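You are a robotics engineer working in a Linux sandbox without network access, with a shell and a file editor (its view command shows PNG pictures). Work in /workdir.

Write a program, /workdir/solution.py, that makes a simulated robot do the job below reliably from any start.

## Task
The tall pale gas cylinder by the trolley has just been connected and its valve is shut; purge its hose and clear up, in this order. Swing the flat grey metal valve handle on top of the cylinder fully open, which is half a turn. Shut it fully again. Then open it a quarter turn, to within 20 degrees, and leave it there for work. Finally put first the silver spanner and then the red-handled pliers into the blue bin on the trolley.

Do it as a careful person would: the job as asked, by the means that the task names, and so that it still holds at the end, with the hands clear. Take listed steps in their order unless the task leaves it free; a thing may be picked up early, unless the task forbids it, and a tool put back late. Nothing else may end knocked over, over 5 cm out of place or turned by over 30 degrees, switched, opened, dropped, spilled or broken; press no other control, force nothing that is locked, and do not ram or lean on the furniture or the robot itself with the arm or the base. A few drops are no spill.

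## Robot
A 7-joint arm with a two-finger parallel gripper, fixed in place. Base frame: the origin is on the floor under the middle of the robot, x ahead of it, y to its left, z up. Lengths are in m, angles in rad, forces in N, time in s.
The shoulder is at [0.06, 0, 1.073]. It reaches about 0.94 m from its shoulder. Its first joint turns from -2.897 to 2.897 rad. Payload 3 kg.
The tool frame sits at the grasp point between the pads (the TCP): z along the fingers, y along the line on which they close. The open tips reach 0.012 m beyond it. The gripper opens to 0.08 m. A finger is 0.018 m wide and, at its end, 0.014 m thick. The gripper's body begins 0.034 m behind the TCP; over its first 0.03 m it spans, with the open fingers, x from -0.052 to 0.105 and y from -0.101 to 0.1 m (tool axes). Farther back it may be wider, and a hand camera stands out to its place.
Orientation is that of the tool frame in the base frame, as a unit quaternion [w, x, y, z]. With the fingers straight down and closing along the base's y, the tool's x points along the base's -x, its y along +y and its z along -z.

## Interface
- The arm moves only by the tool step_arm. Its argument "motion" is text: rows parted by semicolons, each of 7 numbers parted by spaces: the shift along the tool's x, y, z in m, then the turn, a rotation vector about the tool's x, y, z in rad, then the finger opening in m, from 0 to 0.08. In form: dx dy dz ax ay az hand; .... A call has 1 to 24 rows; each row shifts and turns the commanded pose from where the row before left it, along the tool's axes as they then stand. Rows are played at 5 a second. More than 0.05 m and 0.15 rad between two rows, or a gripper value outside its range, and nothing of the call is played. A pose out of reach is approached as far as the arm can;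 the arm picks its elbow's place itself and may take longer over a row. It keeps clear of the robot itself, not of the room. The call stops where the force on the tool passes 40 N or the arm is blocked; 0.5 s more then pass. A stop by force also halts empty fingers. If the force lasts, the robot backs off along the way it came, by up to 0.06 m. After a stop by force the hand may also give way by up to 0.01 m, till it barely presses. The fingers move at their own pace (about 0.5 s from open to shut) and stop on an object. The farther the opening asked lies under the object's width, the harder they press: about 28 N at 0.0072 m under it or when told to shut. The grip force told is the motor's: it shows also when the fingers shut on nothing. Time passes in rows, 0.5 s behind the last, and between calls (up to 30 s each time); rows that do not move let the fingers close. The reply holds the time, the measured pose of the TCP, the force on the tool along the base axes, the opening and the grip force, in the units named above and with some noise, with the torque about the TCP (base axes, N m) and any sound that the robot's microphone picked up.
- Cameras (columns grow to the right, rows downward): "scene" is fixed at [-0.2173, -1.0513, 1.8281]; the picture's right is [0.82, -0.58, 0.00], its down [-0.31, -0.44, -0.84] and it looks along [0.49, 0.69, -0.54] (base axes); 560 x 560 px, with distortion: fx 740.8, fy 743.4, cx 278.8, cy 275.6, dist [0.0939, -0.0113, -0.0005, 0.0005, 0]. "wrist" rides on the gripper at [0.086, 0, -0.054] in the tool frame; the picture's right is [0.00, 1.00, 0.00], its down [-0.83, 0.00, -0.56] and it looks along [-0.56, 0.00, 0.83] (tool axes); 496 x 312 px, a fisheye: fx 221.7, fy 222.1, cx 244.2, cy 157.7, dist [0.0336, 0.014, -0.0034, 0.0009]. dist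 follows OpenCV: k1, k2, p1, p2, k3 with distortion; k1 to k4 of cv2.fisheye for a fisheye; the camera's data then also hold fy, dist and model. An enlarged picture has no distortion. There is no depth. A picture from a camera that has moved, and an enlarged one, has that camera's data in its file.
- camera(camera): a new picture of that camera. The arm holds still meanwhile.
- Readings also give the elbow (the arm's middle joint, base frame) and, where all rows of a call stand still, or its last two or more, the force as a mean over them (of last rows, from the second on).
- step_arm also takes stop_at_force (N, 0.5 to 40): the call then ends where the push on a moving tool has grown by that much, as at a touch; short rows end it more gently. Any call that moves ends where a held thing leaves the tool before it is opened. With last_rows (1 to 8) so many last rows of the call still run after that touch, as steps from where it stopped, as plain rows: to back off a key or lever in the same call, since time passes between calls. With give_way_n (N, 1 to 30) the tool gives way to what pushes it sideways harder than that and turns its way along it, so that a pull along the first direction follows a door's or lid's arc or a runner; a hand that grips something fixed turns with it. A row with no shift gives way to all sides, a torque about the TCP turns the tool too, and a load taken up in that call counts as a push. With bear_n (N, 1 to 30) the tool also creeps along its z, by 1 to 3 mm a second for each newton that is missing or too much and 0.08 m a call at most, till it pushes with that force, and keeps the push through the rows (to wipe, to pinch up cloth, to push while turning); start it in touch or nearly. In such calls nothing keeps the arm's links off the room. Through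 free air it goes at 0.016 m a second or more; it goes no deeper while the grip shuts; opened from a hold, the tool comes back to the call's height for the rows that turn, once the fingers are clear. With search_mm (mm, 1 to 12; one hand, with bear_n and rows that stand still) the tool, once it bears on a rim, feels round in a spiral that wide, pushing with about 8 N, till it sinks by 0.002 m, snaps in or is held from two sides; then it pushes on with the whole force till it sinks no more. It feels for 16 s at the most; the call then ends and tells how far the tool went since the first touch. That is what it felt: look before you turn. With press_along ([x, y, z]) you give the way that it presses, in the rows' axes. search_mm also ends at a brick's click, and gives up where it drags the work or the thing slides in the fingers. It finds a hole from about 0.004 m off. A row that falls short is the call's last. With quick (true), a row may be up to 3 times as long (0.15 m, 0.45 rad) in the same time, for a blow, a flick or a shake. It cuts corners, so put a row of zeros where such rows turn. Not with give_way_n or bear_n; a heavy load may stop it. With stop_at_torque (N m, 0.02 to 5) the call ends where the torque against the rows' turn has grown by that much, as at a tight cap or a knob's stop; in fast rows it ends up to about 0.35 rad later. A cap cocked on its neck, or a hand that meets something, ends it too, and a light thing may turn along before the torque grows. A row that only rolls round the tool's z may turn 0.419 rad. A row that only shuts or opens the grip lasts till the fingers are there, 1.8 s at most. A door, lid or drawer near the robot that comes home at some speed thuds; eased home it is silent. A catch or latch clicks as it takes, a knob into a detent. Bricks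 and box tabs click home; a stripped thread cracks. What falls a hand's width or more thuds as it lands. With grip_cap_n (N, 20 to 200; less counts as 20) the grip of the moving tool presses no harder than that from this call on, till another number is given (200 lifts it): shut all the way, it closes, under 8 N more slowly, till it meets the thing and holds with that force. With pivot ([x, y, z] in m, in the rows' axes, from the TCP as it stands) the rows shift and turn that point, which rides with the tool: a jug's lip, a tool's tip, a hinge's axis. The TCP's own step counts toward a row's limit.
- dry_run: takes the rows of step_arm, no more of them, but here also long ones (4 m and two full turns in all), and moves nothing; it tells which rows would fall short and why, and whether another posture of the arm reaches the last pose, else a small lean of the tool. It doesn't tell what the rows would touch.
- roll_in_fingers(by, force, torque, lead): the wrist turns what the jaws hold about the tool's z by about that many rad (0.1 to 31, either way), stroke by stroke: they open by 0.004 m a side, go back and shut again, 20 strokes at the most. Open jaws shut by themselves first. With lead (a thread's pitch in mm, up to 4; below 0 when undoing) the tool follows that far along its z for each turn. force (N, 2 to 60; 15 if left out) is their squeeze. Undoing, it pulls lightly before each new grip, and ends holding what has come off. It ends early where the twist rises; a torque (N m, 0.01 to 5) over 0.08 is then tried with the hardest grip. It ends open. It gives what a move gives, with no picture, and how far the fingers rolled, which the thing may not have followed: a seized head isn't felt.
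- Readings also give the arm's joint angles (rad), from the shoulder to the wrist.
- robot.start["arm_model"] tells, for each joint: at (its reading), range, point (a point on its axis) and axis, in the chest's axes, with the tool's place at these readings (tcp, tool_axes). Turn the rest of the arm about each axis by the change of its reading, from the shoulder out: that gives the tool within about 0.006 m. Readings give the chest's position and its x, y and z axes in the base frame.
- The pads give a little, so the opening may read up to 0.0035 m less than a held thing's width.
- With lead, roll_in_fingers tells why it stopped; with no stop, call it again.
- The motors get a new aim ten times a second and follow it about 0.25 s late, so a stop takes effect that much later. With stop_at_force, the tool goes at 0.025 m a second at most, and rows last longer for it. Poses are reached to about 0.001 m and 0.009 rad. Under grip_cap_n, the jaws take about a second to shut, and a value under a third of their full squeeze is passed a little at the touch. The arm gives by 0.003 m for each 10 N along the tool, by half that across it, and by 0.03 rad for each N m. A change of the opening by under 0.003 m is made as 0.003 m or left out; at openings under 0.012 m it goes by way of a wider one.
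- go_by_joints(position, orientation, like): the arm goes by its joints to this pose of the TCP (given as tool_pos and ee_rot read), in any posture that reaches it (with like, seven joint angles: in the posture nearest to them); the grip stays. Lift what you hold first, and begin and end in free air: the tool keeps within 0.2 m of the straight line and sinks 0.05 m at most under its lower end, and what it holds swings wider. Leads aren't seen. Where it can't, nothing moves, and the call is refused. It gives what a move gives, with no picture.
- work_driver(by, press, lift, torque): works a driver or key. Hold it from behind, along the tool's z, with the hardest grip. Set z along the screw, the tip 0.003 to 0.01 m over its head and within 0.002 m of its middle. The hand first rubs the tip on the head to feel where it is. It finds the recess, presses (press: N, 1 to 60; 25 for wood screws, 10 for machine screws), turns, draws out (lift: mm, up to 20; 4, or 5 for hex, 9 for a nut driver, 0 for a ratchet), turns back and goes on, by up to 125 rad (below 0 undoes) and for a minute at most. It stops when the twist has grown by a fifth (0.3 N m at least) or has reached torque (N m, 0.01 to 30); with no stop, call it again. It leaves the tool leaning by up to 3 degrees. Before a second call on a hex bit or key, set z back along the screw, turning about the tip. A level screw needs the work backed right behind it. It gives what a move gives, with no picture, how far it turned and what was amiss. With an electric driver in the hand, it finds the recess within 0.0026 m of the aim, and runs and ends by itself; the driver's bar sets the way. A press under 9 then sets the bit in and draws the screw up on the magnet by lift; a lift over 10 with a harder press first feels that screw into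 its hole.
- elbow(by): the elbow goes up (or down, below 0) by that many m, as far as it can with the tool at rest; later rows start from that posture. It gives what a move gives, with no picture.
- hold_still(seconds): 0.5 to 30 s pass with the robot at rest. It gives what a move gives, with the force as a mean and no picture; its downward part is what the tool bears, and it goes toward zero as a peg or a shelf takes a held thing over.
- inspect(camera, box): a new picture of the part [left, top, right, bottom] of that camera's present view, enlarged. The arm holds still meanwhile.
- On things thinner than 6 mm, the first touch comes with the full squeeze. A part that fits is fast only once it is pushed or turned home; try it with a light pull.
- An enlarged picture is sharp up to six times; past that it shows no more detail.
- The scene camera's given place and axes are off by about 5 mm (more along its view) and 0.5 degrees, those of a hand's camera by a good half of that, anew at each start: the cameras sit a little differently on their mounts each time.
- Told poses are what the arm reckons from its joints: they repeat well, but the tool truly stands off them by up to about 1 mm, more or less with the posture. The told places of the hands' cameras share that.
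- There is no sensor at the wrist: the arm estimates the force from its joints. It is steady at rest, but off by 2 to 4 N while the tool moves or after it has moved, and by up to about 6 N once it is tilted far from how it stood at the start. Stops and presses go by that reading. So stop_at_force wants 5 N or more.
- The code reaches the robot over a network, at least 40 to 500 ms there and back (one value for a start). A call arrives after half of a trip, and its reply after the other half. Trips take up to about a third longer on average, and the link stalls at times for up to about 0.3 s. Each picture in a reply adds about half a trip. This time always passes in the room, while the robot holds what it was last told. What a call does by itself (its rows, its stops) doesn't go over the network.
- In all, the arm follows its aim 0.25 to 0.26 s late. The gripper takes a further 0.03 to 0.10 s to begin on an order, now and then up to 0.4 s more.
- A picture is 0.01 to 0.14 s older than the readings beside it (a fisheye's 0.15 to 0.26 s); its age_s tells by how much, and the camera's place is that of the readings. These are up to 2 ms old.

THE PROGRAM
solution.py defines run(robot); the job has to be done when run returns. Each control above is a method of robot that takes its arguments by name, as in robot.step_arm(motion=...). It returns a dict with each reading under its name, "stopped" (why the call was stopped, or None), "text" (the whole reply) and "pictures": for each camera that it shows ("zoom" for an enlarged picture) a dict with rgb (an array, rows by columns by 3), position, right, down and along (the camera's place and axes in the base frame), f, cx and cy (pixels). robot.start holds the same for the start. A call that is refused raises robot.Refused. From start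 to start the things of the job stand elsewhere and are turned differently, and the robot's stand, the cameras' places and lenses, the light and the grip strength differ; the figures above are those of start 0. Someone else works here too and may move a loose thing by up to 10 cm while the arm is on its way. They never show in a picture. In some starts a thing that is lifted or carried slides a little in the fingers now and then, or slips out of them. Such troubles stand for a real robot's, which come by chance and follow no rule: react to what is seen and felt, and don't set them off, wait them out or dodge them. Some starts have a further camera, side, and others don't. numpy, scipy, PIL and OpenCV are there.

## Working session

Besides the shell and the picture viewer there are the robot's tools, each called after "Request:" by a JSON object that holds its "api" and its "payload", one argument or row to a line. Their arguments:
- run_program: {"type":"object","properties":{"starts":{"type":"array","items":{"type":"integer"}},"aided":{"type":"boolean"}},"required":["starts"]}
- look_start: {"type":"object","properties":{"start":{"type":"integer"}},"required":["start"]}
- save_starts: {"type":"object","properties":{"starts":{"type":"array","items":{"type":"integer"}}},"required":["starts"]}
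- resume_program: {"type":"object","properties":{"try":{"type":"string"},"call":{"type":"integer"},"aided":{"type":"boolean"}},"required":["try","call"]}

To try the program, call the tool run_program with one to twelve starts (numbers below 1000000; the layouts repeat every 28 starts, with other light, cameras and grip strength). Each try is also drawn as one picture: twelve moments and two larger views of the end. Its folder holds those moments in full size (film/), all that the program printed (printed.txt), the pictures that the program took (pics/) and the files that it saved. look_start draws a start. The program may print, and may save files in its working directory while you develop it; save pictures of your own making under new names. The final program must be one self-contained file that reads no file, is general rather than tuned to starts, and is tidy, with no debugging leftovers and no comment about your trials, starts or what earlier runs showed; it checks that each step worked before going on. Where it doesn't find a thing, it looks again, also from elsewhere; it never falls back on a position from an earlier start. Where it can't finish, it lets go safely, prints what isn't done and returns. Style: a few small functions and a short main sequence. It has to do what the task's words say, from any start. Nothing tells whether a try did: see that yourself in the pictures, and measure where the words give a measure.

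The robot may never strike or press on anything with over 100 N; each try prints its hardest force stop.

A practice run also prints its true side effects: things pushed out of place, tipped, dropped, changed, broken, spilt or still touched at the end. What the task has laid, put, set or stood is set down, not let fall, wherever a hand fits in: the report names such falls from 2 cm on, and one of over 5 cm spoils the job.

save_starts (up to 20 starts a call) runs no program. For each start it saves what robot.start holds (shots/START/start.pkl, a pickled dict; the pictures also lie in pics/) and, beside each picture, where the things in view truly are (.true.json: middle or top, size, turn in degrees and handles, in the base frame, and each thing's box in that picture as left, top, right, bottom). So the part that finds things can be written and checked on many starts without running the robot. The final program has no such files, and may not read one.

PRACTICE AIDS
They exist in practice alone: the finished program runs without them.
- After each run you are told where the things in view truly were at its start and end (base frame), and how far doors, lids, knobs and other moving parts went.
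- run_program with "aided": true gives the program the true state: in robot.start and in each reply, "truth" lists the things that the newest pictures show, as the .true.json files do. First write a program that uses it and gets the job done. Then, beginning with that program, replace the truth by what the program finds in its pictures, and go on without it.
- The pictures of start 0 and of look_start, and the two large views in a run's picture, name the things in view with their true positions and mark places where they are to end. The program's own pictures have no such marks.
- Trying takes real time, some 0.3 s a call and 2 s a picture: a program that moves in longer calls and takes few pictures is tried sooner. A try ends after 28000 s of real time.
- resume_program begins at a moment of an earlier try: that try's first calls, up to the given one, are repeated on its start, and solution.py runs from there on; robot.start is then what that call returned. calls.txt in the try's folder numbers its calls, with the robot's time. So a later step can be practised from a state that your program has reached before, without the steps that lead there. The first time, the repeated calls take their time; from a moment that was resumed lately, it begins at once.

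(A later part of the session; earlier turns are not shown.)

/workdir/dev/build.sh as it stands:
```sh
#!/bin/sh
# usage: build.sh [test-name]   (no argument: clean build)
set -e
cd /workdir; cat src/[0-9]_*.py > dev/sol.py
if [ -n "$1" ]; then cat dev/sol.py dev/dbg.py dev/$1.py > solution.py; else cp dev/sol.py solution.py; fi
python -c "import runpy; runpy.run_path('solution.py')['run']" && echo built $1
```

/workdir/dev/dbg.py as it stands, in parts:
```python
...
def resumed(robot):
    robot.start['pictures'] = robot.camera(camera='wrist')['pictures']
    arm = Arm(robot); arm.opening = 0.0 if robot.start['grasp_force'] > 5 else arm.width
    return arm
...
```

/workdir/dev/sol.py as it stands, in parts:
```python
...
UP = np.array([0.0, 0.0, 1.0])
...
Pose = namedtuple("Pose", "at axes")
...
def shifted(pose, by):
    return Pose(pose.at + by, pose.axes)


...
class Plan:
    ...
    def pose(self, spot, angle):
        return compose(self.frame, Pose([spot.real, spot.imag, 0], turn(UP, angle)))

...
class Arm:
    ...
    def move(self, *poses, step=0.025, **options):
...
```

```bash
cd /workdir; for s in 183 182; do echo == $s; python - <<E
L=[l.split() for l in open('runs/053_start$s/calls.txt')]
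p=0
for l in L:
    try: t=float(l[1])
    except: print(l); continue
    print(l[0]+l[3][0]+'%.1f'%(t-p),end=' '); p=t
    if len(l)>4: print(l)
print()
E
done; head -3 runs/053_start183/calls.txt
```

```text
== 183
1h1.4 2c0.2 3g7.6 4h1.3 5i0.3 6h1.4 7i0.3 8g2.4 9s1.2 10h1.2 11i0.3 12s1.5 13h1.3 14i0.3 15h1.4 16i0.2 17s1.3 18s5.6 19s1.0 20s2.3 21s2.0 22s4.0 23s2.0 24h1.4 25i0.3 26s4.1 27s2.0 28s3.7 29s1.8 30h1.3 31i0.3 32s3.8 33s2.0 34s3.6 35s2.2 36h1.2 37i0.3 38s3.8 39s2.0 40s3.4 41s1.8 42h1.3 43i0.3 44s3.8 45s2.0 46s3.8 47s1.9 48h1.3 49i0.3 50s4.0 51s2.0 52s3.8 53s2.4 54h1.3 55i0.2 56s4.1 57s2.0 58s3.7 59s2.0 60h1.3 61i0.3 62s3.0 63s2.0 64s1.8 65s2.4 66h1.3 67i0.2 68s1.9 69s1.9 70s1.4 71s2.0 72h1.2 73i0.3 74s2.5 75s2.0 76s3.9 77s2.0 78h1.3 79i0.2 80s4.3 81s2.0 82s3.9 83s2.0 84h1.4 85i0.2 86s4.3 87s2.0 88s4.0 89s2.0 90h1.2 91i0.3 92s4.2 93s2.0 94s4.0 95s1.9 96h1.3 97i0.3 98s3.6 99s2.0 100s3.0 101s1.9 102h1.3 103i0.3 104s3.2 105s2.0 106s3.0 107s1.9 108h1.3 109i0.3 110s3.3 111s2.0 112s2.9 113s2.0 114h1.3 115i0.3 116s2.6 117s2.0 118s1.8 119s1.9 120h1.3 121i0.3 122s1.8 123s2.0 124s2.4 125s2.7 126h1.3 127i0.2 128s2.1 129s2.0 130s3.1 131s2.0 132h1.3 133i0.3 134s3.7 135s1.9 136s3.4 137s2.0 138h1.3 139i0.3 140s3.6 141s2.0 142s3.4 143s2.0 144h1.3 145i0.2 146s3.7 147s2.0 148s3.4 149s2.0 150h1.3 151i0.2 152s1.7 153s2.3 154g2.3 155g5.1 156h1.3 157i0.2 158h5.9 159i0.3 160h9.5 161i0.2 162s6.0 163g2.8 164g2.9 165g1.7 166s3.1 167h1.3 168i0.3 169s5.6 170h1.3 171i0.3 172s2.8 173s5.6 174s1.4 175s1.0 176s1.1 177s2.0 178s3.2 179s1.8 180g1.9 181g1.7 182g1.6 183h1.3 184i0.2 185s4.9 186h1.2 187i0.3 188s5.8 189s5.7 190s0.9 191s2.0 192s2.0 193g2.5 194h1.2 195i0.3 196h3.1 197i0.2 198g6.1 199h1.3 200i0.3 201h10.6 202i0.3 203s6.2 204g2.8 205g2.7 206g2.3 207s3.2 208h1.2 209i0.3 210s7.5 211h1.3 212i0.2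 213s4.4 214s6.0 215s1.0 216s2.0 217s3.2 218s1.8 219g7.4 220g2.8 221g1.6 222s5.6 223s2.4 224s5.0 225s1.8 226s2.0 227s3.2 228g3.5 229h1.2 230i0.3 231h3.1 232i0.3 233h9.1 234i0.3 235s6.0 236g2.8 237g5.3 238g1.5 239s3.2 240h1.3 241i0.2 242s7.0 243h1.2 244i0.3 245s4.3 246s5.6 247s1.4 248s1.1 249s1.0 250s2.0 251s3.2 252s1.7 253g2.2 254g7.3 255g2.0 256h1.3 257i0.3 258s4.6 259h1.3 260i0.3 261s5.9 262s5.5 263s2.3 264s1.8 265s1.9 266s1.8 267g2.2 268h1.3 269i0.3 270h2.9 271i0.3 272g11.5 
== 182
1h1.3 2c0.1 3g7.1 4h1.1 5i0.1 6h1.1 7i0.1 8g2.2 9s1.0 10h1.1 11i0.0 12s1.4 13h1.1 14i0.1 15h1.2 16i0.1 17s0.9 18s5.4 19s0.8 20s2.2 21s1.8 22s3.8 23s2.6 24h1.1 25i0.1 26s3.9 27s1.8 28s3.8 29s1.8 30h1.1 31i0.1 32s4.0 33s1.7 34s3.9 35s2.2 36h1.1 37i0.1 38s4.0 39s1.8 40s3.8 41s2.0 42h1.1 43i0.1 44s3.4 45s1.7 46s2.8 47s2.7 48h1.1 49i0.0 50s3.0 51s1.8 52s2.8 53s2.0 54h1.1 55i0.1 56s2.9 57s1.8 58s3.0 59s2.2 60h1.1 61i0.1 62s2.4 63s1.8 64s1.5 65s2.3 66h1.0 67i0.1 68s1.6 69s1.8 70s1.2 71s2.2 72h1.1 73i0.1 74s2.3 75s1.8 76s4.0 77s2.2 78h1.1 79i0.1 80s3.8 81s1.7 82s3.7 83s2.7 84h1.0 85i0.1 86s3.8 87s1.8 88s3.6 89s1.6 90h1.1 91i0.1 92s3.5 93s1.8 94s3.0 95s2.2 96h1.1 97i0.1 98s3.2 99s1.8 100s2.9 101s2.3 102h1.0 103i0.1 104s3.2 105s1.8 106s3.0 107s2.2 108h1.1 109i0.1 110s3.4 111s1.8 112s3.2 113s2.2 114h1.1 115i0.1 116s2.6 117s1.8 118s1.6 119s1.7 120h1.1 121i0.1 122s1.8 123s1.8 124s1.5 125s1.8 126h1.1 127i0.1 128s1.8 129s1.8 130s2.9 131s1.8 132h1.1 133i0.1 134s3.2 135s1.8 136s3.3 137s1.8 138h1.1 139i0.1 140s3.4 141s1.8 142s3.0 143s2.2 144h1.1 145i0.1 146s3.1 147s1.8 148s3.0 149s1.8 150h1.1 151i0.1 152s1.3 153s2.0 154g2.1 155g5.0 156h1.1 157i0.1 158h5.5 159i0.1 160h9.7 161i0.1 162s5.4 163g2.4 164g2.3 165g1.5 166s3.0 167h1.1 168i0.1 169s5.1 170h1.1 171i0.1 172s2.5 173s5.4 174s1.4 175s0.8 176s0.8 177s1.8 178s3.0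 179s1.6 180g6.4 181g1.3 182g2.3 183s5.4 184s2.1 185s4.8 186s1.6 187s1.8 188s3.0 189g2.5 190h1.1 191i0.1 192h2.6 193i0.1 194h4.3 195i0.0 196h9.7 197i0.1 198s6.2 199g2.4 200g2.2 201g1.4 202s3.2 203h1.1 204i0.1 205s5.5 206h1.1 207i0.0 208s2.7 209s5.4 210s1.0 211s0.7 212s0.8 213s0.8 214s0.8 215s0.8 216s0.8 217s0.8 218s1.8 219s3.0 220s1.6 221g1.4 222g1.3 223g2.2 224h1.1 225i0.1 226s5.3 227h1.1 228i0.1 229s5.5 230s5.4 231s1.2 232s1.8 233s1.8 234g2.6 235h1.1 236i0.0 237h2.7 238i0.1 239g5.3 240h1.1 241i0.1 242h9.8 243i0.1 244s5.5 245g2.4 246g1.2 247g2.0 248s3.0 249h1.1 250i0.1 251s7.2 252h1.1 253i0.1 254s4.5 255s5.4 256s1.1 257s0.8 258s0.8 259s1.8 260s3.0 261s1.6 262g1.5 263s1.6 264s2.0 265s0.8 266g2.8 267h1.1 268i0.1 269h2.6 270i0.1 271h7.9 272i0.1 273s5.6 274g2.4 275g1.2 276g1.8 277s3.2 278h1.1 279i0.1 280s7.1 281h1.1 282i0.1 283s4.8 284s5.4 285s1.1 286s0.8 287s0.8 288s1.8 289s1.4 290s1.6 291s1.8 292s2.2 293g3.1 294h1.1 295i0.1 296h2.7 297i0.1 298h8.3 299i0.0 300s5.7 301g2.4 302g1.2 303g1.8 304s3.2 305h1.1 306i0.1 307s7.1 308h1.0 309i0.1 310s4.4 311s5.4 312s1.2 313s0.8 314s0.8 315s1.8 316s3.0 317s1.6 318g1.6 319s1.6 320s1.7 321s0.8 322g2.7 323h1.0 324i0.1 325h2.7 326i0.1 327h8.1 328i0.1 329s5.5 330g2.4 331g3.2 332g1.0 333s3.2 334h1.0 335i0.1 336s7.0 337h1.1 338i0.0 339s4.8 340s1.4 341s5.5 342s1.3 343s5.9 344s2.8 345g3.3 346h1.0 347i0.1 348h2.5 349i0.1 350h7.8 351i0.1 352s5.5 353g2.4 354g5.1 355g1.6 356s3.2 357h1.1 358i0.1 359s6.8 360h1.0 361i0.1 362s4.1 363s5.4 364s1.4 365s0.8 366s0.8 367s1.8 368s3.0 369s1.6 370g5.6 371g2.2 372g1.8 373s5.4 374s2.4 375s4.6 376s1.6 377s2.2 378s3.0 379g3.7 380h1.1 381i0.1 382h2.4 383i0.1 384h7.4 385i0.1 386s5.2 387g2.4 388g2.7 389g1.7 390s3.2 391h1.1 392i0.0 393s6.7 394h1.1 395i0.1 396s4.0 397s5.3 398s1.6 399s0.7 400s0.8 401s1.8 402s1.8 403s1.6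 404s1.8 405s1.8 406g3.0 407h1.1 408i0.1 409h2.5 410i0.1 411h7.8 412i0.1 413s5.6 414g2.3 415g2.9 416g1.6 417s3.2 418h1.1 419i0.1 420s7.0 421h1.1 422i0.1 423s4.2 424s5.4 425s1.0 426s0.8 427s0.8 428s1.8 429s3.0 430s1.6 431g1.6 432g4.6 433g1.8 434h1.1 435i0.1 436s4.5 437h1.1 438i0.1 439s5.6 440s5.3 441s1.9 442s2.2 443s1.8 444s1.6 445g2.5 446h1.0 447i0.1 448h2.6 449i0.1 450g11.2 
1 1.4 s hold_still
2 1.6 s camera
3 9.2 s go_by_joints
```

```bash
cd /workdir; cat > dev/t7.py <<'E'
def run(robot):
    print(robot.start['text'][:900])
    r = robot.hold_still(seconds=1); print(r['wrist_force'], r['wrist_torque'])
    r = robot.camera(camera='wrist'); print([(t['name'], t['centre'], t['tilt'], t['yaw']) for t in r.get('truth', [])])
E
dev/build.sh t7
```

```text
built t7
```

Request:
{"api": "resume_program", "payload": {
  "try": "053_start183",
  "call": 264,
  "aided": true
}}

```text
start 183: the program crashed; ended at 609 s after 2 calls; force stops 1, the hardest at 40 N; side effects: pliers is still touched; pliers/arm is still touched; picture: runs/055_start183/film.png
truly, at the start (base frame, m): gas cylinder valve middle [0.632, -0.42, 1.391], turned to 0.0 degrees (shut 0.0, open 180.0); spanner middle [0.461, 0.137, 0.853], turned -40.0 degrees; parts bin middle [0.21, 0.549, 0.911], turned -164.0 degrees; pliers middle [0.375, 0.031, 0.857], turned 109.0 degrees
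truly, at the end (base frame, m): gas cylinder valve middle [0.632, -0.42, 1.391], turned to 89.7 degrees (shut 0.0, open 180.0); spanner middle [0.229, 0.486, 0.909], turned 17.0 degrees; parts bin middle [0.211, 0.55, 0.911], turned -164.0 degrees; pliers middle [0.211, 0.561, 0.919], turned 15.0 degrees
truly, parts that move: gas cylinder valve turns from 0 (shut) to 180 (open) degrees: 0 at the start, 0 to 180 on the way, 89.7 at the end
t: 606.3
tool_pos: [0.1774, 0.5602, 0.9649]
ee_rot: [-0.282, -0.137, 0.949, -0.041]
wrist_force: [0.2, 0.9, -3.2]
wrist_torque: [-0.23, 0.04, 0.01]
grip_width: 0.0545
grasp_force: 21.9
joint angles: [1.22, 0.387, 0.002, 1.817, 0.468, 1.335, 0.73]
elbow: [0.1269, 0.1841, 1.335]
joints allow a turn about the tool's z of: [1.396, -4.538]
chest position: [0.0002, 0.0001, 1.073]
chest axes: [[1.0, 0.0, 0.0], [0.0, 1.0, 0.0], [0.0, 0.0, 1.0]]
stops so far: 1, the hardest at 40 N
[0.1, 0.8, -3.3] [-0.22, 0.04, 0.01]
Traceback (most recent call last):
  File "solution.py", line 1310, in run
    r = robot.camera(camera='wrist'); print([(t['name'], t['centre'], t['tilt'], t['yaw']) for t in r.get('truth', [])])
                                                                      ~^^^^^^^^
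KeyError: 'tilt'
```

Request:
{"api": "resume_program", "payload": {
  "try": "053_start182",
  "call": 442,
  "aided": true
}}

```text
start 182: the program crashed; ended at 954 s after 2 calls; force stops 1, the hardest at 40 N; side effects: pliers is still touched; pliers/arm is still touched; picture: runs/056_start182/film.png
truly, at the start (base frame, m): gas cylinder valve middle [0.597, -0.456, 1.391], turned to 0.0 degrees (shut 0.0, open 180.0); spanner middle [0.619, 0.175, 0.853], turned 82.0 degrees; parts bin middle [0.339, 0.536, 0.911], turned -25.0 degrees; pliers middle [0.478, 0.231, 0.857], turned 44.0 degrees
truly, at the end (base frame, m): gas cylinder valve middle [0.597, -0.456, 1.391], turned to 87.9 degrees (shut 0.0, open 180.0); spanner middle [0.365, 0.597, 0.909], turned 155.0 degrees; parts bin middle [0.335, 0.538, 0.911], turned -26.0 degrees; pliers middle [0.331, 0.528, 0.919], turned 154.0 degrees; tape measure middle [0.652, 0.326, 0.882], turned 135.0 degrees; braked steel trolley middle [0.453, 0.425, 0.424], turned -135.0 degrees
truly, parts that move: gas cylinder valve turns from 0 (shut) to 180 (open) degrees: 0 at the start, 0 to 180 on the way, 87.9 at the end
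t: 952.3
tool_pos: [0.3562, 0.5073, 0.9667]
ee_rot: [0.062, 0.936, -0.21, 0.275]
wrist_force: [4.3, 1.3, -3.0]
wrist_torque: [0.19, 0.1, -0.31]
grip_width: 0.0543
grasp_force: 21.7
joint angles: [1.133, 0.276, 0.052, 2.014, -0.705, 1.018, -1.082]
elbow: [0.126, 0.1518, 1.3549]
joints allow a turn about the tool's z of: [3.142, -2.618]
chest position: [-0.0001, 0.0001, 1.073]
chest axes: [[1.0, 0.0, 0.0], [0.0, 1.0, 0.0], [0.0, 0.0, 1.0]]
stops so far: 1, the hardest at 40 N
[4.3, 1.3, -2.9] [0.18, 0.1, -0.32]
Traceback (most recent call last):
  File "solution.py", line 1310, in run
    r = robot.camera(camera='wrist'); print([(t['name'], t['centre'], t['tilt'], t['yaw']) for t in r.get('truth', [])])
                                                                      ~^^^^^^^^
KeyError: 'tilt'
```

```bash
cd /workdir; cat > dev/t7.py <<'E'
def run(robot):
    print(robot.start['text'][:900], robot.start.get('stopped'))
    r = robot.step_arm(motion='; '.join(['0 0 0 0 0 0 %.5f' % (robot.start['grip_width'] + 0.014)] * 5)); print(r['text'])
E
dev/build.sh t7
```

```text
built t7
```

Request:
{"api": "resume_program", "payload": {
  "try": "053_start183",
  "call": 263
}}

```text
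start 183: the program ran to its end; ended at 607 s after 1 calls; force stops 1, the hardest at 40 N; side effects: none; picture: runs/057_start183/film.png
truly, at the start (base frame, m): gas cylinder valve middle [0.632, -0.42, 1.391], turned to 0.0 degrees (shut 0.0, open 180.0); spanner middle [0.461, 0.137, 0.853], turned -40.0 degrees; parts bin middle [0.21, 0.549, 0.911], turned -164.0 degrees; pliers middle [0.375, 0.031, 0.857], turned 109.0 degrees
truly, at the end (base frame, m): gas cylinder valve middle [0.632, -0.42, 1.391], turned to 89.7 degrees (shut 0.0, open 180.0); spanner middle [0.229, 0.486, 0.909], turned 17.0 degrees; parts bin middle [0.211, 0.55, 0.911], turned -164.0 degrees; pliers middle [0.206, 0.558, 0.909], turned 18.0 degrees
truly, parts that move: gas cylinder valve turns from 0 (shut) to 180 (open) degrees: 0 at the start, 0 to 180 on the way, 89.7 at the end
t: 604.5
tool_pos: [0.1714, 0.5587, 0.9631]
ee_rot: [-0.282, -0.137, 0.949, -0.041]
wrist_force: [0.6, 1.6, -3.1]
wrist_torque: [-0.19, 0.09, 0.06]
grip_width: 0.0545
grasp_force: 21.9
joint angles: [1.225, 0.379, 0.005, 1.834, 0.473, 1.323, 0.731]
elbow: [0.1249, 0.1821, 1.336]
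joints allow a turn about the tool's z of: [1.396, -4.538]
chest position: [0.0002, 0.0001, 1.073]
chest axes: [[1.0, 0.0, 0.0], [0.0, 1.0, 0.0], [0.0, 0.0, 1.0]]
stops so far: 1, the hardest at 40 N
stopped in row 7: the force on the tool changed by as much as was asked; the commanded pose now lies on the row's line, as far along as the tool got stopped in row 7: the force on the tool changed by as much as was asked; the commanded pose now lies on the row's line, as far along as the tool got
t: 606.5
tool_pos: [0.1713, 0.5588, 0.9631]
ee_rot: [-0.282, -0.137, 0.949, -0.041]
wrist_force: [1.0, 1.8, -1.0]
mean force: [0.81, 1.87, -1.12]
wrist_torque: [-0.22, 0.06, 0.08]
grip_width: 0.0685
grasp_force: 0.0
joint angles: [1.227, 0.379, 0.005, 1.833, 0.471, 1.323, 0.733]
elbow: [0.1249, 0.1821, 1.336]
joints allow a turn about the tool's z of: [1.396, -4.538]
chest position: [0.0002, 0.0001, 1.073]
chest axes: [[1.0, 0.0, 0.0], [0.0, 1.0, 0.0], [0.0, 0.0, 1.0]]
stops so far: 1, the hardest at 40 N
```

```bash
cd /workdir; cat > dev/t7.py <<'E'
def run(robot):
    s = robot.start
    print(s['t'], s['tool_pos'], s['wrist_force'], s['wrist_torque'], s['grip_width'], [l for l in s['text'].split('\n') if 'stop' in l])
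E
dev/build.sh t7
```

```text
built t7
```

Request:
{"api": "resume_program", "payload": {
  "try": "053_start183",
  "call": 124
}}

```text
start 183: the program ran to its end; ended at 246 s after 0 calls; force stops 0; side effects: gas valve is still touched; picture: runs/058_start183/film.png
truly, at the start (base frame, m): gas cylinder valve middle [0.632, -0.42, 1.391], turned to 0.0 degrees (shut 0.0, open 180.0); spanner middle [0.461, 0.137, 0.853], turned -40.0 degrees; parts bin middle [0.21, 0.549, 0.911], turned -164.0 degrees; pliers middle [0.375, 0.031, 0.857], turned 109.0 degrees
truly, at the end (base frame, m): gas cylinder valve middle [0.632, -0.42, 1.391], turned to -0.0 degrees (shut 0.0, open 180.0); spanner middle [0.461, 0.137, 0.853], turned -40.0 degrees; parts bin middle [0.21, 0.549, 0.911], turned -164.0 degrees; pliers middle [0.375, 0.031, 0.857], turned 109.0 degrees
truly, parts that move: gas cylinder valve turns from 0 (shut) to 180 (open) degrees: 0 at the start, 0 to 180 on the way, -0 at the end
245.6 [0.633, -0.4203, 1.3908] [3.0, 0.6, 2.4] [-0.04, 0.33, -0.05] 0.0703 []
```

Request:
{"api": "resume_program", "payload": {
  "try": "053_start182",
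  "call": 153
}}

```text
start 182: the program ran to its end; ended at 273 s after 0 calls; force stops 0; side effects: none; picture: runs/059_start182/film.png
truly, at the start (base frame, m): gas cylinder valve middle [0.597, -0.456, 1.391], turned to 0.0 degrees (shut 0.0, open 180.0); spanner middle [0.619, 0.175, 0.853], turned 82.0 degrees; parts bin middle [0.339, 0.536, 0.911], turned -25.0 degrees; pliers middle [0.478, 0.231, 0.857], turned 44.0 degrees
truly, at the end (base frame, m): gas cylinder valve middle [0.597, -0.456, 1.391], turned to 87.9 degrees (shut 0.0, open 180.0); spanner middle [0.619, 0.175, 0.853], turned 82.0 degrees; parts bin middle [0.339, 0.536, 0.911], turned -25.0 degrees; pliers middle [0.478, 0.231, 0.857], turned 44.0 degrees
truly, parts that move: gas cylinder valve turns from 0 (shut) to 180 (open) degrees: 0 at the start, 0 to 180 on the way, 87.9 at the end
273.1 [0.5111, -0.3823, 1.5042] [2.2, 1.9, 0.5] [0.28, 0.08, -0.51] 0.0796 []
```

Request:
{"api": "resume_program", "payload": {
  "try": "053_start183",
  "call": 193
}}

```text
start 183: the program ran to its end; ended at 403 s after 0 calls; force stops 1, the hardest at 40 N; side effects: none; picture: runs/060_start183/film.png
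truly, at the start (base frame, m): gas cylinder valve middle [0.632, -0.42, 1.391], turned to 0.0 degrees (shut 0.0, open 180.0); spanner middle [0.461, 0.137, 0.853], turned -40.0 degrees; parts bin middle [0.21, 0.549, 0.911], turned -164.0 degrees; pliers middle [0.375, 0.031, 0.857], turned 109.0 degrees
truly, at the end (base frame, m): gas cylinder valve middle [0.632, -0.42, 1.391], turned to 89.7 degrees (shut 0.0, open 180.0); spanner middle [0.228, 0.485, 0.909], turned 17.0 degrees; parts bin middle [0.21, 0.549, 0.911], turned -164.0 degrees; pliers middle [0.375, 0.031, 0.857], turned 109.0 degrees
truly, parts that move: gas cylinder valve turns from 0 (shut) to 180 (open) degrees: 0 at the start, 0 to 89.7 on the way, 89.7 at the end
403.3 [0.2254, 0.2241, 1.5298] [0.6, 1.4, -0.5] [-0.09, 0.08, -0.06] 0.026 ['stops so far: 1, the hardest at 40 N']
```

Request:
{"api": "resume_program", "payload": {
  "try": "053_start182",
  "call": 234
}}

```text
start 182: the program ran to its end; ended at 458 s after 0 calls; force stops 0; side effects: none; picture: runs/061_start182/film.png
truly, at the start (base frame, m): gas cylinder valve middle [0.597, -0.456, 1.391], turned to 0.0 degrees (shut 0.0, open 180.0); spanner middle [0.619, 0.175, 0.853], turned 82.0 degrees; parts bin middle [0.339, 0.536, 0.911], turned -25.0 degrees; pliers middle [0.478, 0.231, 0.857], turned 44.0 degrees
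truly, at the end (base frame, m): gas cylinder valve middle [0.597, -0.456, 1.391], turned to 87.9 degrees (shut 0.0, open 180.0); spanner middle [0.469, 0.425, 0.853], turned 92.0 degrees; parts bin middle [0.34, 0.536, 0.911], turned -25.0 degrees; pliers middle [0.478, 0.231, 0.857], turned 44.0 degrees
truly, parts that move: gas cylinder valve turns from 0 (shut) to 180 (open) degrees: 0 at the start, 0 to 87.9 on the way, 87.9 at the end
457.8 [0.2466, 0.2064, 1.5295] [2.3, 0.3, -1.2] [0.01, 0.18, -0.13] 0.026 []
```

Request:
{"api": "resume_program", "payload": {
  "try": "053_start183",
  "call": 155
}}

```text
start 183: the program ran to its end; ended at 310 s after 0 calls; force stops 0; side effects: none; picture: runs/062_start183/film.png
truly, at the start (base frame, m): gas cylinder valve middle [0.632, -0.42, 1.391], turned to 0.0 degrees (shut 0.0, open 180.0); spanner middle [0.461, 0.137, 0.853], turned -40.0 degrees; parts bin middle [0.21, 0.549, 0.911], turned -164.0 degrees; pliers middle [0.375, 0.031, 0.857], turned 109.0 degrees
truly, at the end (base frame, m): gas cylinder valve middle [0.632, -0.42, 1.391], turned to 89.7 degrees (shut 0.0, open 180.0); spanner middle [0.461, 0.137, 0.853], turned -40.0 degrees; parts bin middle [0.21, 0.549, 0.911], turned -164.0 degrees; pliers middle [0.375, 0.031, 0.857], turned 109.0 degrees
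truly, parts that move: gas cylinder valve turns from 0 (shut) to 180 (open) degrees: 0 at the start, 0 to 89.7 on the way, 89.7 at the end
309.7 [0.225, 0.2242, 1.5296] [1.1, -1.5, 1.2] [0.19, 0.09, -0.11] 0.0799 []
```

Request:
{"api": "resume_program", "payload": {
  "try": "053_start183",
  "call": 179
}}

```text
start 183: the program ran to its end; ended at 371 s after 0 calls; force stops 1, the hardest at 40 N; side effects: spanner is still touched; picture: runs/063_start183/film.png
truly, at the start (base frame, m): gas cylinder valve middle [0.632, -0.42, 1.391], turned to 0.0 degrees (shut 0.0, open 180.0); spanner middle [0.461, 0.137, 0.853], turned -40.0 degrees; parts bin middle [0.21, 0.549, 0.911], turned -164.0 degrees; pliers middle [0.375, 0.031, 0.857], turned 109.0 degrees
truly, at the end (base frame, m): gas cylinder valve middle [0.632, -0.42, 1.391], turned to 89.7 degrees (shut 0.0, open 180.0); spanner middle [0.461, 0.137, 1.028], turned -40.0 degrees; parts bin middle [0.21, 0.549, 0.911], turned -164.0 degrees; pliers middle [0.375, 0.031, 0.857], turned 109.0 degrees; tape measure middle [0.558, 0.292, 0.882], turned 135.0 degrees
truly, parts that move: gas cylinder valve turns from 0 (shut) to 180 (open) degrees: 0 at the start, 0 to 89.7 on the way, 89.7 at the end
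371.3 [0.4273, 0.1656, 1.0393] [0.6, 0.6, -0.5] [-0.01, 0.21, 0.0] 0.012 ['stops so far: 1, the hardest at 40 N']
```

Request:
{"api": "resume_program", "payload": {
  "try": "053_start182",
  "call": 322
}}

```text
start 182: the program ran to its end; ended at 655 s after 0 calls; force stops 0; side effects: pliers was dropped, not set down; pliers was let fall 63 cm into its place; picture: runs/064_start182/film.png
truly, at the start (base frame, m): gas cylinder valve middle [0.597, -0.456, 1.391], turned to 0.0 degrees (shut 0.0, open 180.0); spanner middle [0.619, 0.175, 0.853], turned 82.0 degrees; parts bin middle [0.339, 0.536, 0.911], turned -25.0 degrees; pliers middle [0.478, 0.231, 0.857], turned 44.0 degrees
truly, at the end (base frame, m): gas cylinder valve middle [0.597, -0.456, 1.391], turned to 87.9 degrees (shut 0.0, open 180.0); spanner middle [0.469, 0.425, 0.853], turned 92.0 degrees; parts bin middle [0.34, 0.536, 0.911], turned -25.0 degrees; pliers middle [0.279, 0.228, 0.856], turned 48.0 degrees
truly, parts that move: gas cylinder valve turns from 0 (shut) to 180 (open) degrees: 0 at the start, 0 to 87.9 on the way, 87.9 at the end
654.5 [0.2471, 0.2068, 1.53] [2.8, 0.6, -1.2] [-0.04, 0.32, -0.09] 0.014 []
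```

Request:
{"api": "resume_program", "payload": {
  "try": "053_start182",
  "call": 379
}}

```text
start 182: the program ran to its end; ended at 806 s after 0 calls; force stops 0; side effects: pliers was dropped, not set down; pliers was let fall 63 cm into its place; picture: runs/065_start182/film.png
truly, at the start (base frame, m): gas cylinder valve middle [0.597, -0.456, 1.391], turned to 0.0 degrees (shut 0.0, open 180.0); spanner middle [0.619, 0.175, 0.853], turned 82.0 degrees; parts bin middle [0.339, 0.536, 0.911], turned -25.0 degrees; pliers middle [0.478, 0.231, 0.857], turned 44.0 degrees
truly, at the end (base frame, m): gas cylinder valve middle [0.597, -0.456, 1.391], turned to 87.9 degrees (shut 0.0, open 180.0); spanner middle [0.515, 0.462, 0.853], turned 81.0 degrees; parts bin middle [0.34, 0.536, 0.911], turned -25.0 degrees; pliers middle [0.279, 0.228, 0.856], turned 48.0 degrees
truly, parts that move: gas cylinder valve turns from 0 (shut) to 180 (open) degrees: 0 at the start, 0 to 87.9 on the way, 87.9 at the end
806.2 [0.2469, 0.2071, 1.5301] [1.6, -0.1, -2.4] [0.16, 0.1, -0.12] 0.0621 []
```

Request:
{"api": "resume_program", "payload": {
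  "try": "053_start183",
  "call": 173
}}

```text
start 183: the program ran to its end; ended at 361 s after 0 calls; force stops 0; side effects: none; picture: runs/066_start183/film.png
truly, at the start (base frame, m): gas cylinder valve middle [0.632, -0.42, 1.391], turned to 0.0 degrees (shut 0.0, open 180.0); spanner middle [0.461, 0.137, 0.853], turned -40.0 degrees; parts bin middle [0.21, 0.549, 0.911], turned -164.0 degrees; pliers middle [0.375, 0.031, 0.857], turned 109.0 degrees
truly, at the end (base frame, m): gas cylinder valve middle [0.632, -0.42, 1.391], turned to 89.7 degrees (shut 0.0, open 180.0); spanner middle [0.461, 0.137, 0.853], turned -40.0 degrees; parts bin middle [0.21, 0.549, 0.911], turned -164.0 degrees; pliers middle [0.375, 0.031, 0.857], turned 109.0 degrees; tape measure middle [0.558, 0.292, 0.882], turned 135.0 degrees; braked steel trolley middle [0.359, 0.39, 0.424], turned -135.0 degrees
truly, parts that move: gas cylinder valve turns from 0 (shut) to 180 (open) degrees: 0 at the start, 0 to 89.7 on the way, 89.7 at the end
360.8 [0.4276, 0.1655, 0.8648] [2.2, 0.3, 0.3] [-0.03, 0.3, -0.01] 0.0337 []
```

Request:
{"api": "resume_program", "payload": {
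  "try": "053_start183",
  "call": 174
}}

```text
start 183: the program ran to its end; ended at 362 s after 0 calls; force stops 1, the hardest at 40 N; side effects: none; picture: runs/067_start183/film.png
truly, at the start (base frame, m): gas cylinder valve middle [0.632, -0.42, 1.391], turned to 0.0 degrees (shut 0.0, open 180.0); spanner middle [0.461, 0.137, 0.853], turned -40.0 degrees; parts bin middle [0.21, 0.549, 0.911], turned -164.0 degrees; pliers middle [0.375, 0.031, 0.857], turned 109.0 degrees
truly, at the end (base frame, m): gas cylinder valve middle [0.632, -0.42, 1.391], turned to 89.7 degrees (shut 0.0, open 180.0); spanner middle [0.461, 0.137, 0.853], turned -40.0 degrees; parts bin middle [0.21, 0.549, 0.911], turned -164.0 degrees; pliers middle [0.375, 0.031, 0.857], turned 109.0 degrees; tape measure middle [0.558, 0.292, 0.882], turned 135.0 degrees; braked steel trolley middle [0.359, 0.39, 0.424], turned -135.0 degrees
truly, parts that move: gas cylinder valve turns from 0 (shut) to 180 (open) degrees: 0 at the start, 0 to 89.7 on the way, 89.7 at the end
362.2 [0.4273, 0.1654, 0.8627] [2.3, 1.2, 0.3] [-0.05, 0.23, -0.14] 0.0337 ['stops so far: 1, the hardest at 40 N', 'stopped in row 3: the force on the tool passed its limit at 40 N (the readings are from after the stop); the commanded pose is now the measured one']
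```

Request:
{"api": "resume_program", "payload": {
  "try": "053_start183",
  "call": 177
}}

```text
start 183: the program ran to its end; ended at 366 s after 0 calls; force stops 1, the hardest at 40 N; side effects: spanner is still touched; picture: runs/068_start183/film.png
truly, at the start (base frame, m): gas cylinder valve middle [0.632, -0.42, 1.391], turned to 0.0 degrees (shut 0.0, open 180.0); spanner middle [0.461, 0.137, 0.853], turned -40.0 degrees; parts bin middle [0.21, 0.549, 0.911], turned -164.0 degrees; pliers middle [0.375, 0.031, 0.857], turned 109.0 degrees
truly, at the end (base frame, m): gas cylinder valve middle [0.632, -0.42, 1.391], turned to 89.7 degrees (shut 0.0, open 180.0); spanner middle [0.461, 0.137, 0.853], turned -40.0 degrees; parts bin middle [0.21, 0.549, 0.911], turned -164.0 degrees; pliers middle [0.375, 0.031, 0.857], turned 109.0 degrees; tape measure middle [0.558, 0.292, 0.882], turned 135.0 degrees; braked steel trolley middle [0.359, 0.39, 0.424], turned -135.0 degrees
truly, parts that move: gas cylinder valve turns from 0 (shut) to 180 (open) degrees: 0 at the start, 0 to 89.7 on the way, 89.7 at the end
366.3 [0.4274, 0.1655, 0.8636] [2.0, 1.3, -0.1] [-0.06, 0.15, -0.16] 0.012 ['stops so far: 1, the hardest at 40 N']
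```

```bash
cd /workdir; grep -h "stop!" runs/04[3-9]*/log.txt runs/05*/log.txt | grep -v "held thing" | cut -c1-200 | head -30; grep -l "stop!.*40" runs/04[3-9]*/log.txt
```

```text
(no output)
```

```bash
cd /workdir; cat > dev/t7.py <<'E'
@debug
def run(robot):
    arm = resumed(robot); rng = np.random.default_rng(0)
    base = Pose(arm.pose.at.copy(), arm.pose.axes); base.at[2] = 0.8636
    res = {}
    for k in range(120):
        step = (0.0015, 0.001, 0.0006)[k % 3]
        arm.move(shifted(base, rng.uniform(0.001, 0.006) * UP))
        arm.move(shifted(base, -0.004 * UP), step=step, stop_at_force=7)
        r = SPY.log[-1][2]; s = r.get('stopped') or ''
        res.setdefault(step, []).append(('L' if 'limit' in s else 'a' if 'asked' in s else '-', round((arm.pose.at[2] - 0.86) * 1e4)))
    for s, v in res.items(): print('!', s, ' '.join('%s%d' % x for x in v))
    print('!', [l for l in r['text'].split('\n') if 'so far' in l])
E
dev/build.sh t7
```

```text
built t7
```

Request:
{"api": "resume_program", "payload": {
  "try": "053_start183",
  "call": 173
}}

```text
start 183: the program ran to its end; ended at 784 s after 241 calls; force stops 4, the hardest at 40 N; side effects: trolley is still touched; picture: runs/069_start183/film.png
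truly, at the start (base frame, m): gas cylinder valve middle [0.632, -0.42, 1.391], turned to 0.0 degrees (shut 0.0, open 180.0); spanner middle [0.461, 0.137, 0.853], turned -40.0 degrees; parts bin middle [0.21, 0.549, 0.911], turned -164.0 degrees; pliers middle [0.375, 0.031, 0.857], turned 109.0 degrees
truly, at the end (base frame, m): gas cylinder valve middle [0.632, -0.42, 1.391], turned to 89.7 degrees (shut 0.0, open 180.0); spanner middle [0.461, 0.137, 0.853], turned -40.0 degrees; parts bin middle [0.21, 0.549, 0.911], turned -164.0 degrees; pliers middle [0.375, 0.031, 0.857], turned 108.0 degrees; tape measure middle [0.558, 0.292, 0.882], turned 135.0 degrees; braked steel trolley middle [0.359, 0.39, 0.424], turned -135.0 degrees
truly, parts that move: gas cylinder valve turns from 0 (shut) to 180 (open) degrees: 0 at the start, 0 to 89.7 on the way, 89.7 at the end
stop! 33 stopped in row 4: the force on the tool passed its limit at 40 N (the  [0.4273, 0.1661, 0.863] [-0.2, 0.5, 0.8]; stop! 201 stopped in row 6: the force on the tool passed its limit at 40 N (the  [0.4272, 0.1655, 0.8632] [0.8, -1.2, 1.9]; stop! 229 stopped in row 5: the force on the tool passed its limit at 40 N (the  [0.4273, 0.1653, 0.863] [0.0, 0.7, 0.9]; stop! 231 stopped in row 6: the force on the tool passed its limit at 40 N (the  [0.4282, 0.1652, 0.8624] [0.4, -1.6, 2.3]; ! 0.0015 a26 a24 a28 a24 a27 L30 a26 a26 a28 a27 a26 a26 a25 a27 -26 a28 a27 a25 a26 a26 a25 a27 a26 a26 a28 a26 a27 a25 a27 a27 a27 a28 a26 L32 a26 a26 a26 a26 L24 a27; ! 0.001 a24 a25 a26 a25 a24 a27 a25 a27 a26 a25 a26 a27 a27 a27 a26 -25 a27 a26 a25 a25 a25 a25 a28 a28 a27 a25 a25 a25 a26 a24 a26 a26 a25 a25 a26 a26 a27 a26 a27 a26; ! 0.0006 a27 a26 a24 a27 a26 a26 a25 a27 a27 a28 a25 a26 a28 a25 a26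 a29 a25 a28 a27 a26 a28 a26 a25 a26 a26 a26 a27 a26 a26 a27 a27 a25 a27 a26 a26 a29 a26 L30 a25 a27; ! ['stops so far: 4, the hardest at 40 N']
```

```bash
cd /workdir; dev/build.sh; cmp solution.py dev/sol_v5_clean.py && echo same
```

```text
built
same
```

Request:
{"api": "run_program", "payload": {
  "starts": [186,187,188,189,190,191,192,193,194,195,196,197]
}}

```text
start 186: the program ran to its end; ended at 658 s after 300 calls; force stops 0; side effects: none; picture: runs/070_start186/film.png
truly, at the start (base frame, m): gas cylinder valve middle [0.703, -0.42, 1.391], turned to 0.0 degrees (shut 0.0, open 180.0); spanner middle [0.591, 0.187, 0.853], turned -52.0 degrees; parts bin middle [0.285, 0.383, 0.911], turned -155.0 degrees; pliers middle [0.474, 0.115, 0.857], turned -39.0 degrees
truly, at the end (base frame, m): gas cylinder valve middle [0.703, -0.42, 1.391], turned to 89.5 degrees (shut 0.0, open 180.0); spanner middle [0.312, 0.322, 0.909], turned 26.0 degrees; parts bin middle [0.285, 0.383, 0.911], turned -155.0 degrees; pliers middle [0.28, 0.39, 0.909], turned 26.0 degrees
truly, parts that move: gas cylinder valve turns from 0 (shut) to 180 (open) degrees: 0 at the start, 0 to 180 on the way, 89.5 at the end

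start 187: the program ran to its end; ended at 554 s after 240 calls; force stops 0; side effects: none; picture: runs/070_start187/film.png
truly, at the start (base frame, m): gas cylinder valve middle [0.703, -0.42, 1.391], turned to 0.0 degrees (shut 0.0, open 180.0); spanner middle [0.629, 0.307, 0.853], turned -68.0 degrees; parts bin middle [0.489, 0.551, 0.911], turned 160.0 degrees; pliers middle [0.551, 0.198, 0.857], turned 135.0 degrees
truly, at the end (base frame, m): gas cylinder valve middle [0.703, -0.42, 1.391], turned to 89.4 degrees (shut 0.0, open 180.0); spanner middle [0.467, 0.488, 0.909], turned -20.0 degrees; parts bin middle [0.491, 0.551, 0.911], turned 160.0 degrees; pliers middle [0.491, 0.559, 0.909], turned -20.0 degrees
truly, parts that move: gas cylinder valve turns from 0 (shut) to 180 (open) degrees: 0 at the start, 0 to 180 on the way, 89.4 at the end

start 188: the program ran to its end; ended at 532 s after 240 calls; force stops 0; side effects: none; picture: runs/070_start188/film.png
truly, at the start (base frame, m): gas cylinder valve middle [0.668, -0.456, 1.391], turned to 0.0 degrees (shut 0.0, open 180.0); spanner middle [0.53, 0.15, 0.853], turned 9.0 degrees; parts bin middle [0.338, 0.356, 0.911], turned 48.0 degrees; pliers middle [0.505, -0.051, 0.857], turned -60.0 degrees
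truly, at the end (base frame, m): gas cylinder valve middle [0.668, -0.456, 1.391], turned to 89.4 degrees (shut 0.0, open 180.0); spanner middle [0.286, 0.403, 0.909], turned 48.0 degrees; parts bin middle [0.338, 0.356, 0.911], turned 48.0 degrees; pliers middle [0.355, 0.338, 0.909], turned 49.0 degrees
truly, parts that move: gas cylinder valve turns from 0 (shut) to 180 (open) degrees: 0 at the start, 0 to 180 on the way, 89.4 at the end

start 189: the program ran to its end; ended at 638 s after 258 calls; force stops 0; side effects: none; picture: runs/070_start189/film.png
truly, at the start (base frame, m): gas cylinder valve middle [0.668, -0.456, 1.391], turned to 0.0 degrees (shut 0.0, open 180.0); spanner middle [0.693, 0.219, 0.853], turned -42.0 degrees; parts bin middle [0.571, 0.503, 0.911], turned -27.0 degrees; pliers middle [0.519, 0.129, 0.857], turned -53.0 degrees
truly, at the end (base frame, m): gas cylinder valve middle [0.668, -0.456, 1.391], turned to 89.3 degrees (shut 0.0, open 180.0); spanner middle [0.602, 0.563, 0.909], turned 155.0 degrees; parts bin middle [0.571, 0.503, 0.911], turned -26.0 degrees; pliers middle [0.568, 0.493, 0.909], turned 155.0 degrees
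truly, parts that move: gas cylinder valve turns from 0 (shut) to 180 (open) degrees: 0 at the start, 0 to 180 on the way, 89.3 at the end

start 190: the program ran to its end; ended at 687 s after 292 calls; force stops 0; side effects: none; picture: runs/070_start190/film.png
truly, at the start (base frame, m): gas cylinder valve middle [0.1, -0.844, 1.391], turned to 0.0 degrees (shut 0.0, open 180.0); spanner middle [0.292, -0.39, 0.853], turned 62.0 degrees; parts bin middle [0.62, -0.119, 0.911], turned 68.0 degrees; pliers middle [0.44, -0.371, 0.857], turned 88.0 degrees
truly, at the end (base frame, m): gas cylinder valve middle [0.1, -0.844, 1.391], turned to 87.5 degrees (shut 0.0, open 180.0); spanner middle [0.558, -0.095, 0.909], turned -113.0 degrees; parts bin middle [0.62, -0.122, 0.911], turned 67.0 degrees; pliers middle [0.627, -0.124, 0.909], turned -111.0 degrees
truly, parts that move: gas cylinder valve turns from 0 (shut) to 180 (open) degrees: 0 at the start, 0 to 180 on the way, 87.5 at the end

start 191: the program ran to its end; ended at 610 s after 273 calls; force stops 0; side effects: none; picture: runs/070_start191/film.png
truly, at the start (base frame, m): gas cylinder valve middle [0.526, -0.456, 1.391], turned to 0.0 degrees (shut 0.0, open 180.0); spanner middle [0.373, 0.228, 0.853], turned 163.0 degrees; parts bin middle [0.161, 0.325, 0.911], turned -134.0 degrees; pliers middle [0.368, 0.092, 0.857], turned 134.0 degrees
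truly, at the end (base frame, m): gas cylinder valve middle [0.526, -0.456, 1.391], turned to 87.1 degrees (shut 0.0, open 180.0); spanner middle [0.206, 0.278, 0.909], turned 47.0 degrees; parts bin middle [0.16, 0.324, 0.911], turned -134.0 degrees; pliers middle [0.153, 0.329, 0.909], turned 46.0 degrees
truly, parts that move: gas cylinder valve turns from 0 (shut) to 180 (open) degrees: 0 at the start, 0 to 180 on the way, 87.1 at the end

start 192: the program ran to its end; ended at 657 s after 284 calls; force stops 0; side effects: none; picture: runs/070_start192/film.png
truly, at the start (base frame, m): gas cylinder valve middle [0.15, -0.844, 1.391], turned to 0.0 degrees (shut 0.0, open 180.0); spanner middle [0.493, -0.187, 0.853], turned 48.0 degrees; parts bin middle [0.48, 0.041, 0.911], turned 123.0 degrees; pliers middle [0.465, -0.362, 0.857], turned 4.0 degrees
truly, at the end (base frame, m): gas cylinder valve middle [0.15, -0.844, 1.391], turned to 88.5 degrees (shut 0.0, open 180.0); spanner middle [0.425, 0.004, 0.909], turned -56.0 degrees; parts bin middle [0.481, 0.04, 0.911], turned 123.0 degrees; pliers middle [0.487, 0.046, 0.909], turned -54.0 degrees
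truly, parts that move: gas cylinder valve turns from 0 (shut) to 180 (open) degrees: 0 at the start, 0 to 180 on the way, 88.5 at the end

start 193: the program ran to its end; ended at 504 s after 236 calls; force stops 0; side effects: none; picture: runs/070_start193/film.png
truly, at the start (base frame, m): gas cylinder valve middle [0.844, 0.2, 1.391], turned to 0.0 degrees (shut 0.0, open 180.0); spanner middle [0.384, 0.361, 0.853], turned -4.0 degrees; parts bin middle [-0.006, 0.414, 0.911], turned 79.0 degrees; pliers middle [0.205, 0.346, 0.857], turned -121.0 degrees
truly, at the end (base frame, m): gas cylinder valve middle [0.844, 0.2, 1.391], turned to 89.3 degrees (shut 0.0, open 180.0); spanner middle [-0.072, 0.429, 0.909], turned 79.0 degrees; parts bin middle [-0.004, 0.418, 0.911], turned 80.0 degrees; pliers middle [0.021, 0.411, 0.91], turned 78.0 degrees
truly, parts that move: gas cylinder valve turns from 0 (shut) to 180 (open) degrees: 0 at the start, 0 to 180 on the way, 89.3 at the end

start 194: the program ran to its end; ended at 637 s after 270 calls; force stops 0; side effects: none; picture: runs/070_start194/film.png
truly, at the start (base frame, m): gas cylinder valve middle [0.703, -0.42, 1.391], turned to 0.0 degrees (shut 0.0, open 180.0); spanner middle [0.65, 0.192, 0.853], turned 155.0 degrees; parts bin middle [0.532, 0.421, 0.911], turned -121.0 degrees; pliers middle [0.534, 0.182, 0.857], turned 135.0 degrees
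truly, at the end (base frame, m): gas cylinder valve middle [0.703, -0.42, 1.391], turned to 89.2 degrees (shut 0.0, open 180.0); spanner middle [0.589, 0.388, 0.909], turned 60.0 degrees; parts bin middle [0.532, 0.423, 0.911], turned -121.0 degrees; pliers middle [0.526, 0.425, 0.909], turned 60.0 degrees
truly, parts that move: gas cylinder valve turns from 0 (shut) to 180 (open) degrees: 0 at the start, 0 to 180 on the way, 89.2 at the end

start 195: the program ran to its end; ended at 746 s after 321 calls; force stops 0; side effects: none; picture: runs/070_start195/film.png
truly, at the start (base frame, m): gas cylinder valve middle [0.1, -0.844, 1.391], turned to 0.0 degrees (shut 0.0, open 180.0); spanner middle [0.605, -0.424, 0.853], turned -111.0 degrees; parts bin middle [0.609, -0.074, 0.911], turned -30.0 degrees; pliers middle [0.444, -0.359, 0.857], turned 91.0 degrees
truly, at the end (base frame, m): gas cylinder valve middle [0.1, -0.844, 1.391], turned to 88.8 degrees (shut 0.0, open 180.0); spanner middle [0.634, -0.029, 0.857], turned -71.0 degrees; parts bin middle [0.609, -0.074, 0.911], turned -30.0 degrees; pliers middle [0.607, -0.081, 0.909], turned 152.0 degrees
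truly, parts that move: gas cylinder valve turns from 0 (shut) to 180 (open) degrees: 0 at the start, 0 to 180 on the way, 88.8 at the end

start 196: the program ran to its end; ended at 552 s after 241 calls; force stops 0; side effects: none; picture: runs/070_start196/film.png
truly, at the start (base frame, m): gas cylinder valve middle [0.15, -0.744, 1.391], turned to 0.0 degrees (shut 0.0, open 180.0); spanner middle [0.549, -0.26, 0.853], turned 29.0 degrees; parts bin middle [0.403, 0.156, 0.911], turned -40.0 degrees; pliers middle [0.369, -0.274, 0.857], turned -107.0 degrees
truly, at the end (base frame, m): gas cylinder valve middle [0.15, -0.744, 1.391], turned to 89.7 degrees (shut 0.0, open 180.0); spanner middle [0.449, 0.211, 0.909], turned -39.0 degrees; parts bin middle [0.404, 0.155, 0.911], turned -40.0 degrees; pliers middle [0.385, 0.135, 0.91], turned -40.0 degrees
truly, parts that move: gas cylinder valve turns from 0 (shut) to 180 (open) degrees: 0 at the start, 0 to 180 on the way, 89.7 at the end

start 197: the program ran to its end; ended at 574 s after 261 calls; force stops 0; side effects: none; picture: runs/070_start197/film.png
truly, at the start (base frame, m): gas cylinder valve middle [0.1, -0.844, 1.391], turned to 0.0 degrees (shut 0.0, open 180.0); spanner middle [0.574, -0.401, 0.853], turned -59.0 degrees; parts bin middle [0.536, -0.096, 0.911], turned -4.0 degrees; pliers middle [0.386, -0.329, 0.857], turned -58.0 degrees
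truly, at the end (base frame, m): gas cylinder valve middle [0.1, -0.844, 1.391], turned to 87.9 degrees (shut 0.0, open 180.0); spanner middle [0.541, -0.027, 0.909], turned -3.0 degrees; parts bin middle [0.538, -0.097, 0.911], turned -3.0 degrees; pliers middle [0.534, -0.125, 0.909], turned -2.0 degrees
truly, parts that move: gas cylinder valve turns from 0 (shut) to 180 (open) degrees: 0 at the start, 0 to 180 on the way, 87.9 at the end
```

Request:
{"api": "run_program", "payload": {
  "starts": [198,199,200,201]
}}

```text
start 198: the program ran to its end; ended at 614 s after 270 calls; force stops 0; side effects: none; picture: runs/071_start198/film.png
truly, at the start (base frame, m): gas cylinder valve middle [0.526, -0.385, 1.391], turned to 0.0 degrees (shut 0.0, open 180.0); spanner middle [0.446, 0.378, 0.853], turned 137.0 degrees; parts bin middle [0.301, 0.596, 0.911], turned 106.0 degrees; pliers middle [0.436, 0.274, 0.857], turned 140.0 degrees
truly, at the end (base frame, m): gas cylinder valve middle [0.526, -0.385, 1.391], turned to 88.8 degrees (shut 0.0, open 180.0); spanner middle [0.233, 0.583, 0.909], turned 106.0 degrees; parts bin middle [0.299, 0.6, 0.911], turned 104.0 degrees; pliers middle [0.327, 0.606, 0.909], turned 106.0 degrees
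truly, parts that move: gas cylinder valve turns from 0 (shut) to 180 (open) degrees: 0 at the start, 0 to 180 on the way, 88.8 at the end

start 199: the program ran to its end; ended at 755 s after 333 calls; force stops 0; side effects: none; picture: runs/071_start199/film.png
truly, at the start (base frame, m): gas cylinder valve middle [0.794, 0.1, 1.391], turned to 0.0 degrees (shut 0.0, open 180.0); spanner middle [0.306, 0.463, 0.853], turned 173.0 degrees; parts bin middle [0.083, 0.692, 0.911], turned 62.0 degrees; pliers middle [0.044, 0.319, 0.857], turned 50.0 degrees
truly, at the end (base frame, m): gas cylinder valve middle [0.794, 0.1, 1.391], turned to 90.1 degrees (shut 0.0, open 180.0); spanner middle [0.022, 0.723, 0.909], turned -117.0 degrees; parts bin middle [0.082, 0.69, 0.911], turned 62.0 degrees; pliers middle [0.09, 0.687, 0.909], turned -116.0 degrees
truly, parts that move: gas cylinder valve turns from 0 (shut) to 180 (open) degrees: 0 at the start, 0 to 180 on the way, 90.1 at the end

start 200: the program ran to its end; ended at 795 s after 302 calls; force stops 0; side effects: none; picture: runs/071_start200/film.png
truly, at the start (base frame, m): gas cylinder valve middle [0.894, 0.25, 1.391], turned to 0.0 degrees (shut 0.0, open 180.0); spanner middle [0.42, 0.49, 0.853], turned -143.0 degrees; parts bin middle [0.19, 0.572, 0.911], turned 64.0 degrees; pliers middle [0.349, 0.356, 0.857], turned -180.0 degrees
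truly, at the end (base frame, m): gas cylinder valve middle [0.894, 0.25, 1.391], turned to 88.7 degrees (shut 0.0, open 180.0); spanner middle [0.129, 0.603, 0.909], turned -114.0 degrees; parts bin middle [0.19, 0.572, 0.911], turned 64.0 degrees; pliers middle [0.199, 0.57, 0.909], turned -115.0 degrees
truly, parts that move: gas cylinder valve turns from 0 (shut) to 180 (open) degrees: 0 at the start, 0 to 180 on the way, 88.7 at the end

start 201: the program ran to its end; ended at 605 s after 273 calls; force stops 0; side effects: none; picture: runs/071_start201/film.png
truly, at the start (base frame, m): gas cylinder valve middle [0.703, -0.42, 1.391], turned to 0.0 degrees (shut 0.0, open 180.0); spanner middle [0.43, 0.088, 0.853], turned -130.0 degrees; parts bin middle [0.429, 0.401, 0.911], turned -76.0 degrees; pliers middle [0.622, 0.169, 0.857], turned 121.0 degrees
truly, at the end (base frame, m): gas cylinder valve middle [0.703, -0.42, 1.391], turned to 89.9 degrees (shut 0.0, open 180.0); spanner middle [0.495, 0.418, 0.909], turned -73.0 degrees; parts bin middle [0.429, 0.4, 0.911], turned -76.0 degrees; pliers middle [0.417, 0.371, 0.924], turned 99.0 degrees
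truly, parts that move: gas cylinder valve turns from 0 (shut) to 180 (open) degrees: 0 at the start, 0 to 180 on the way, 89.9 at the end
```

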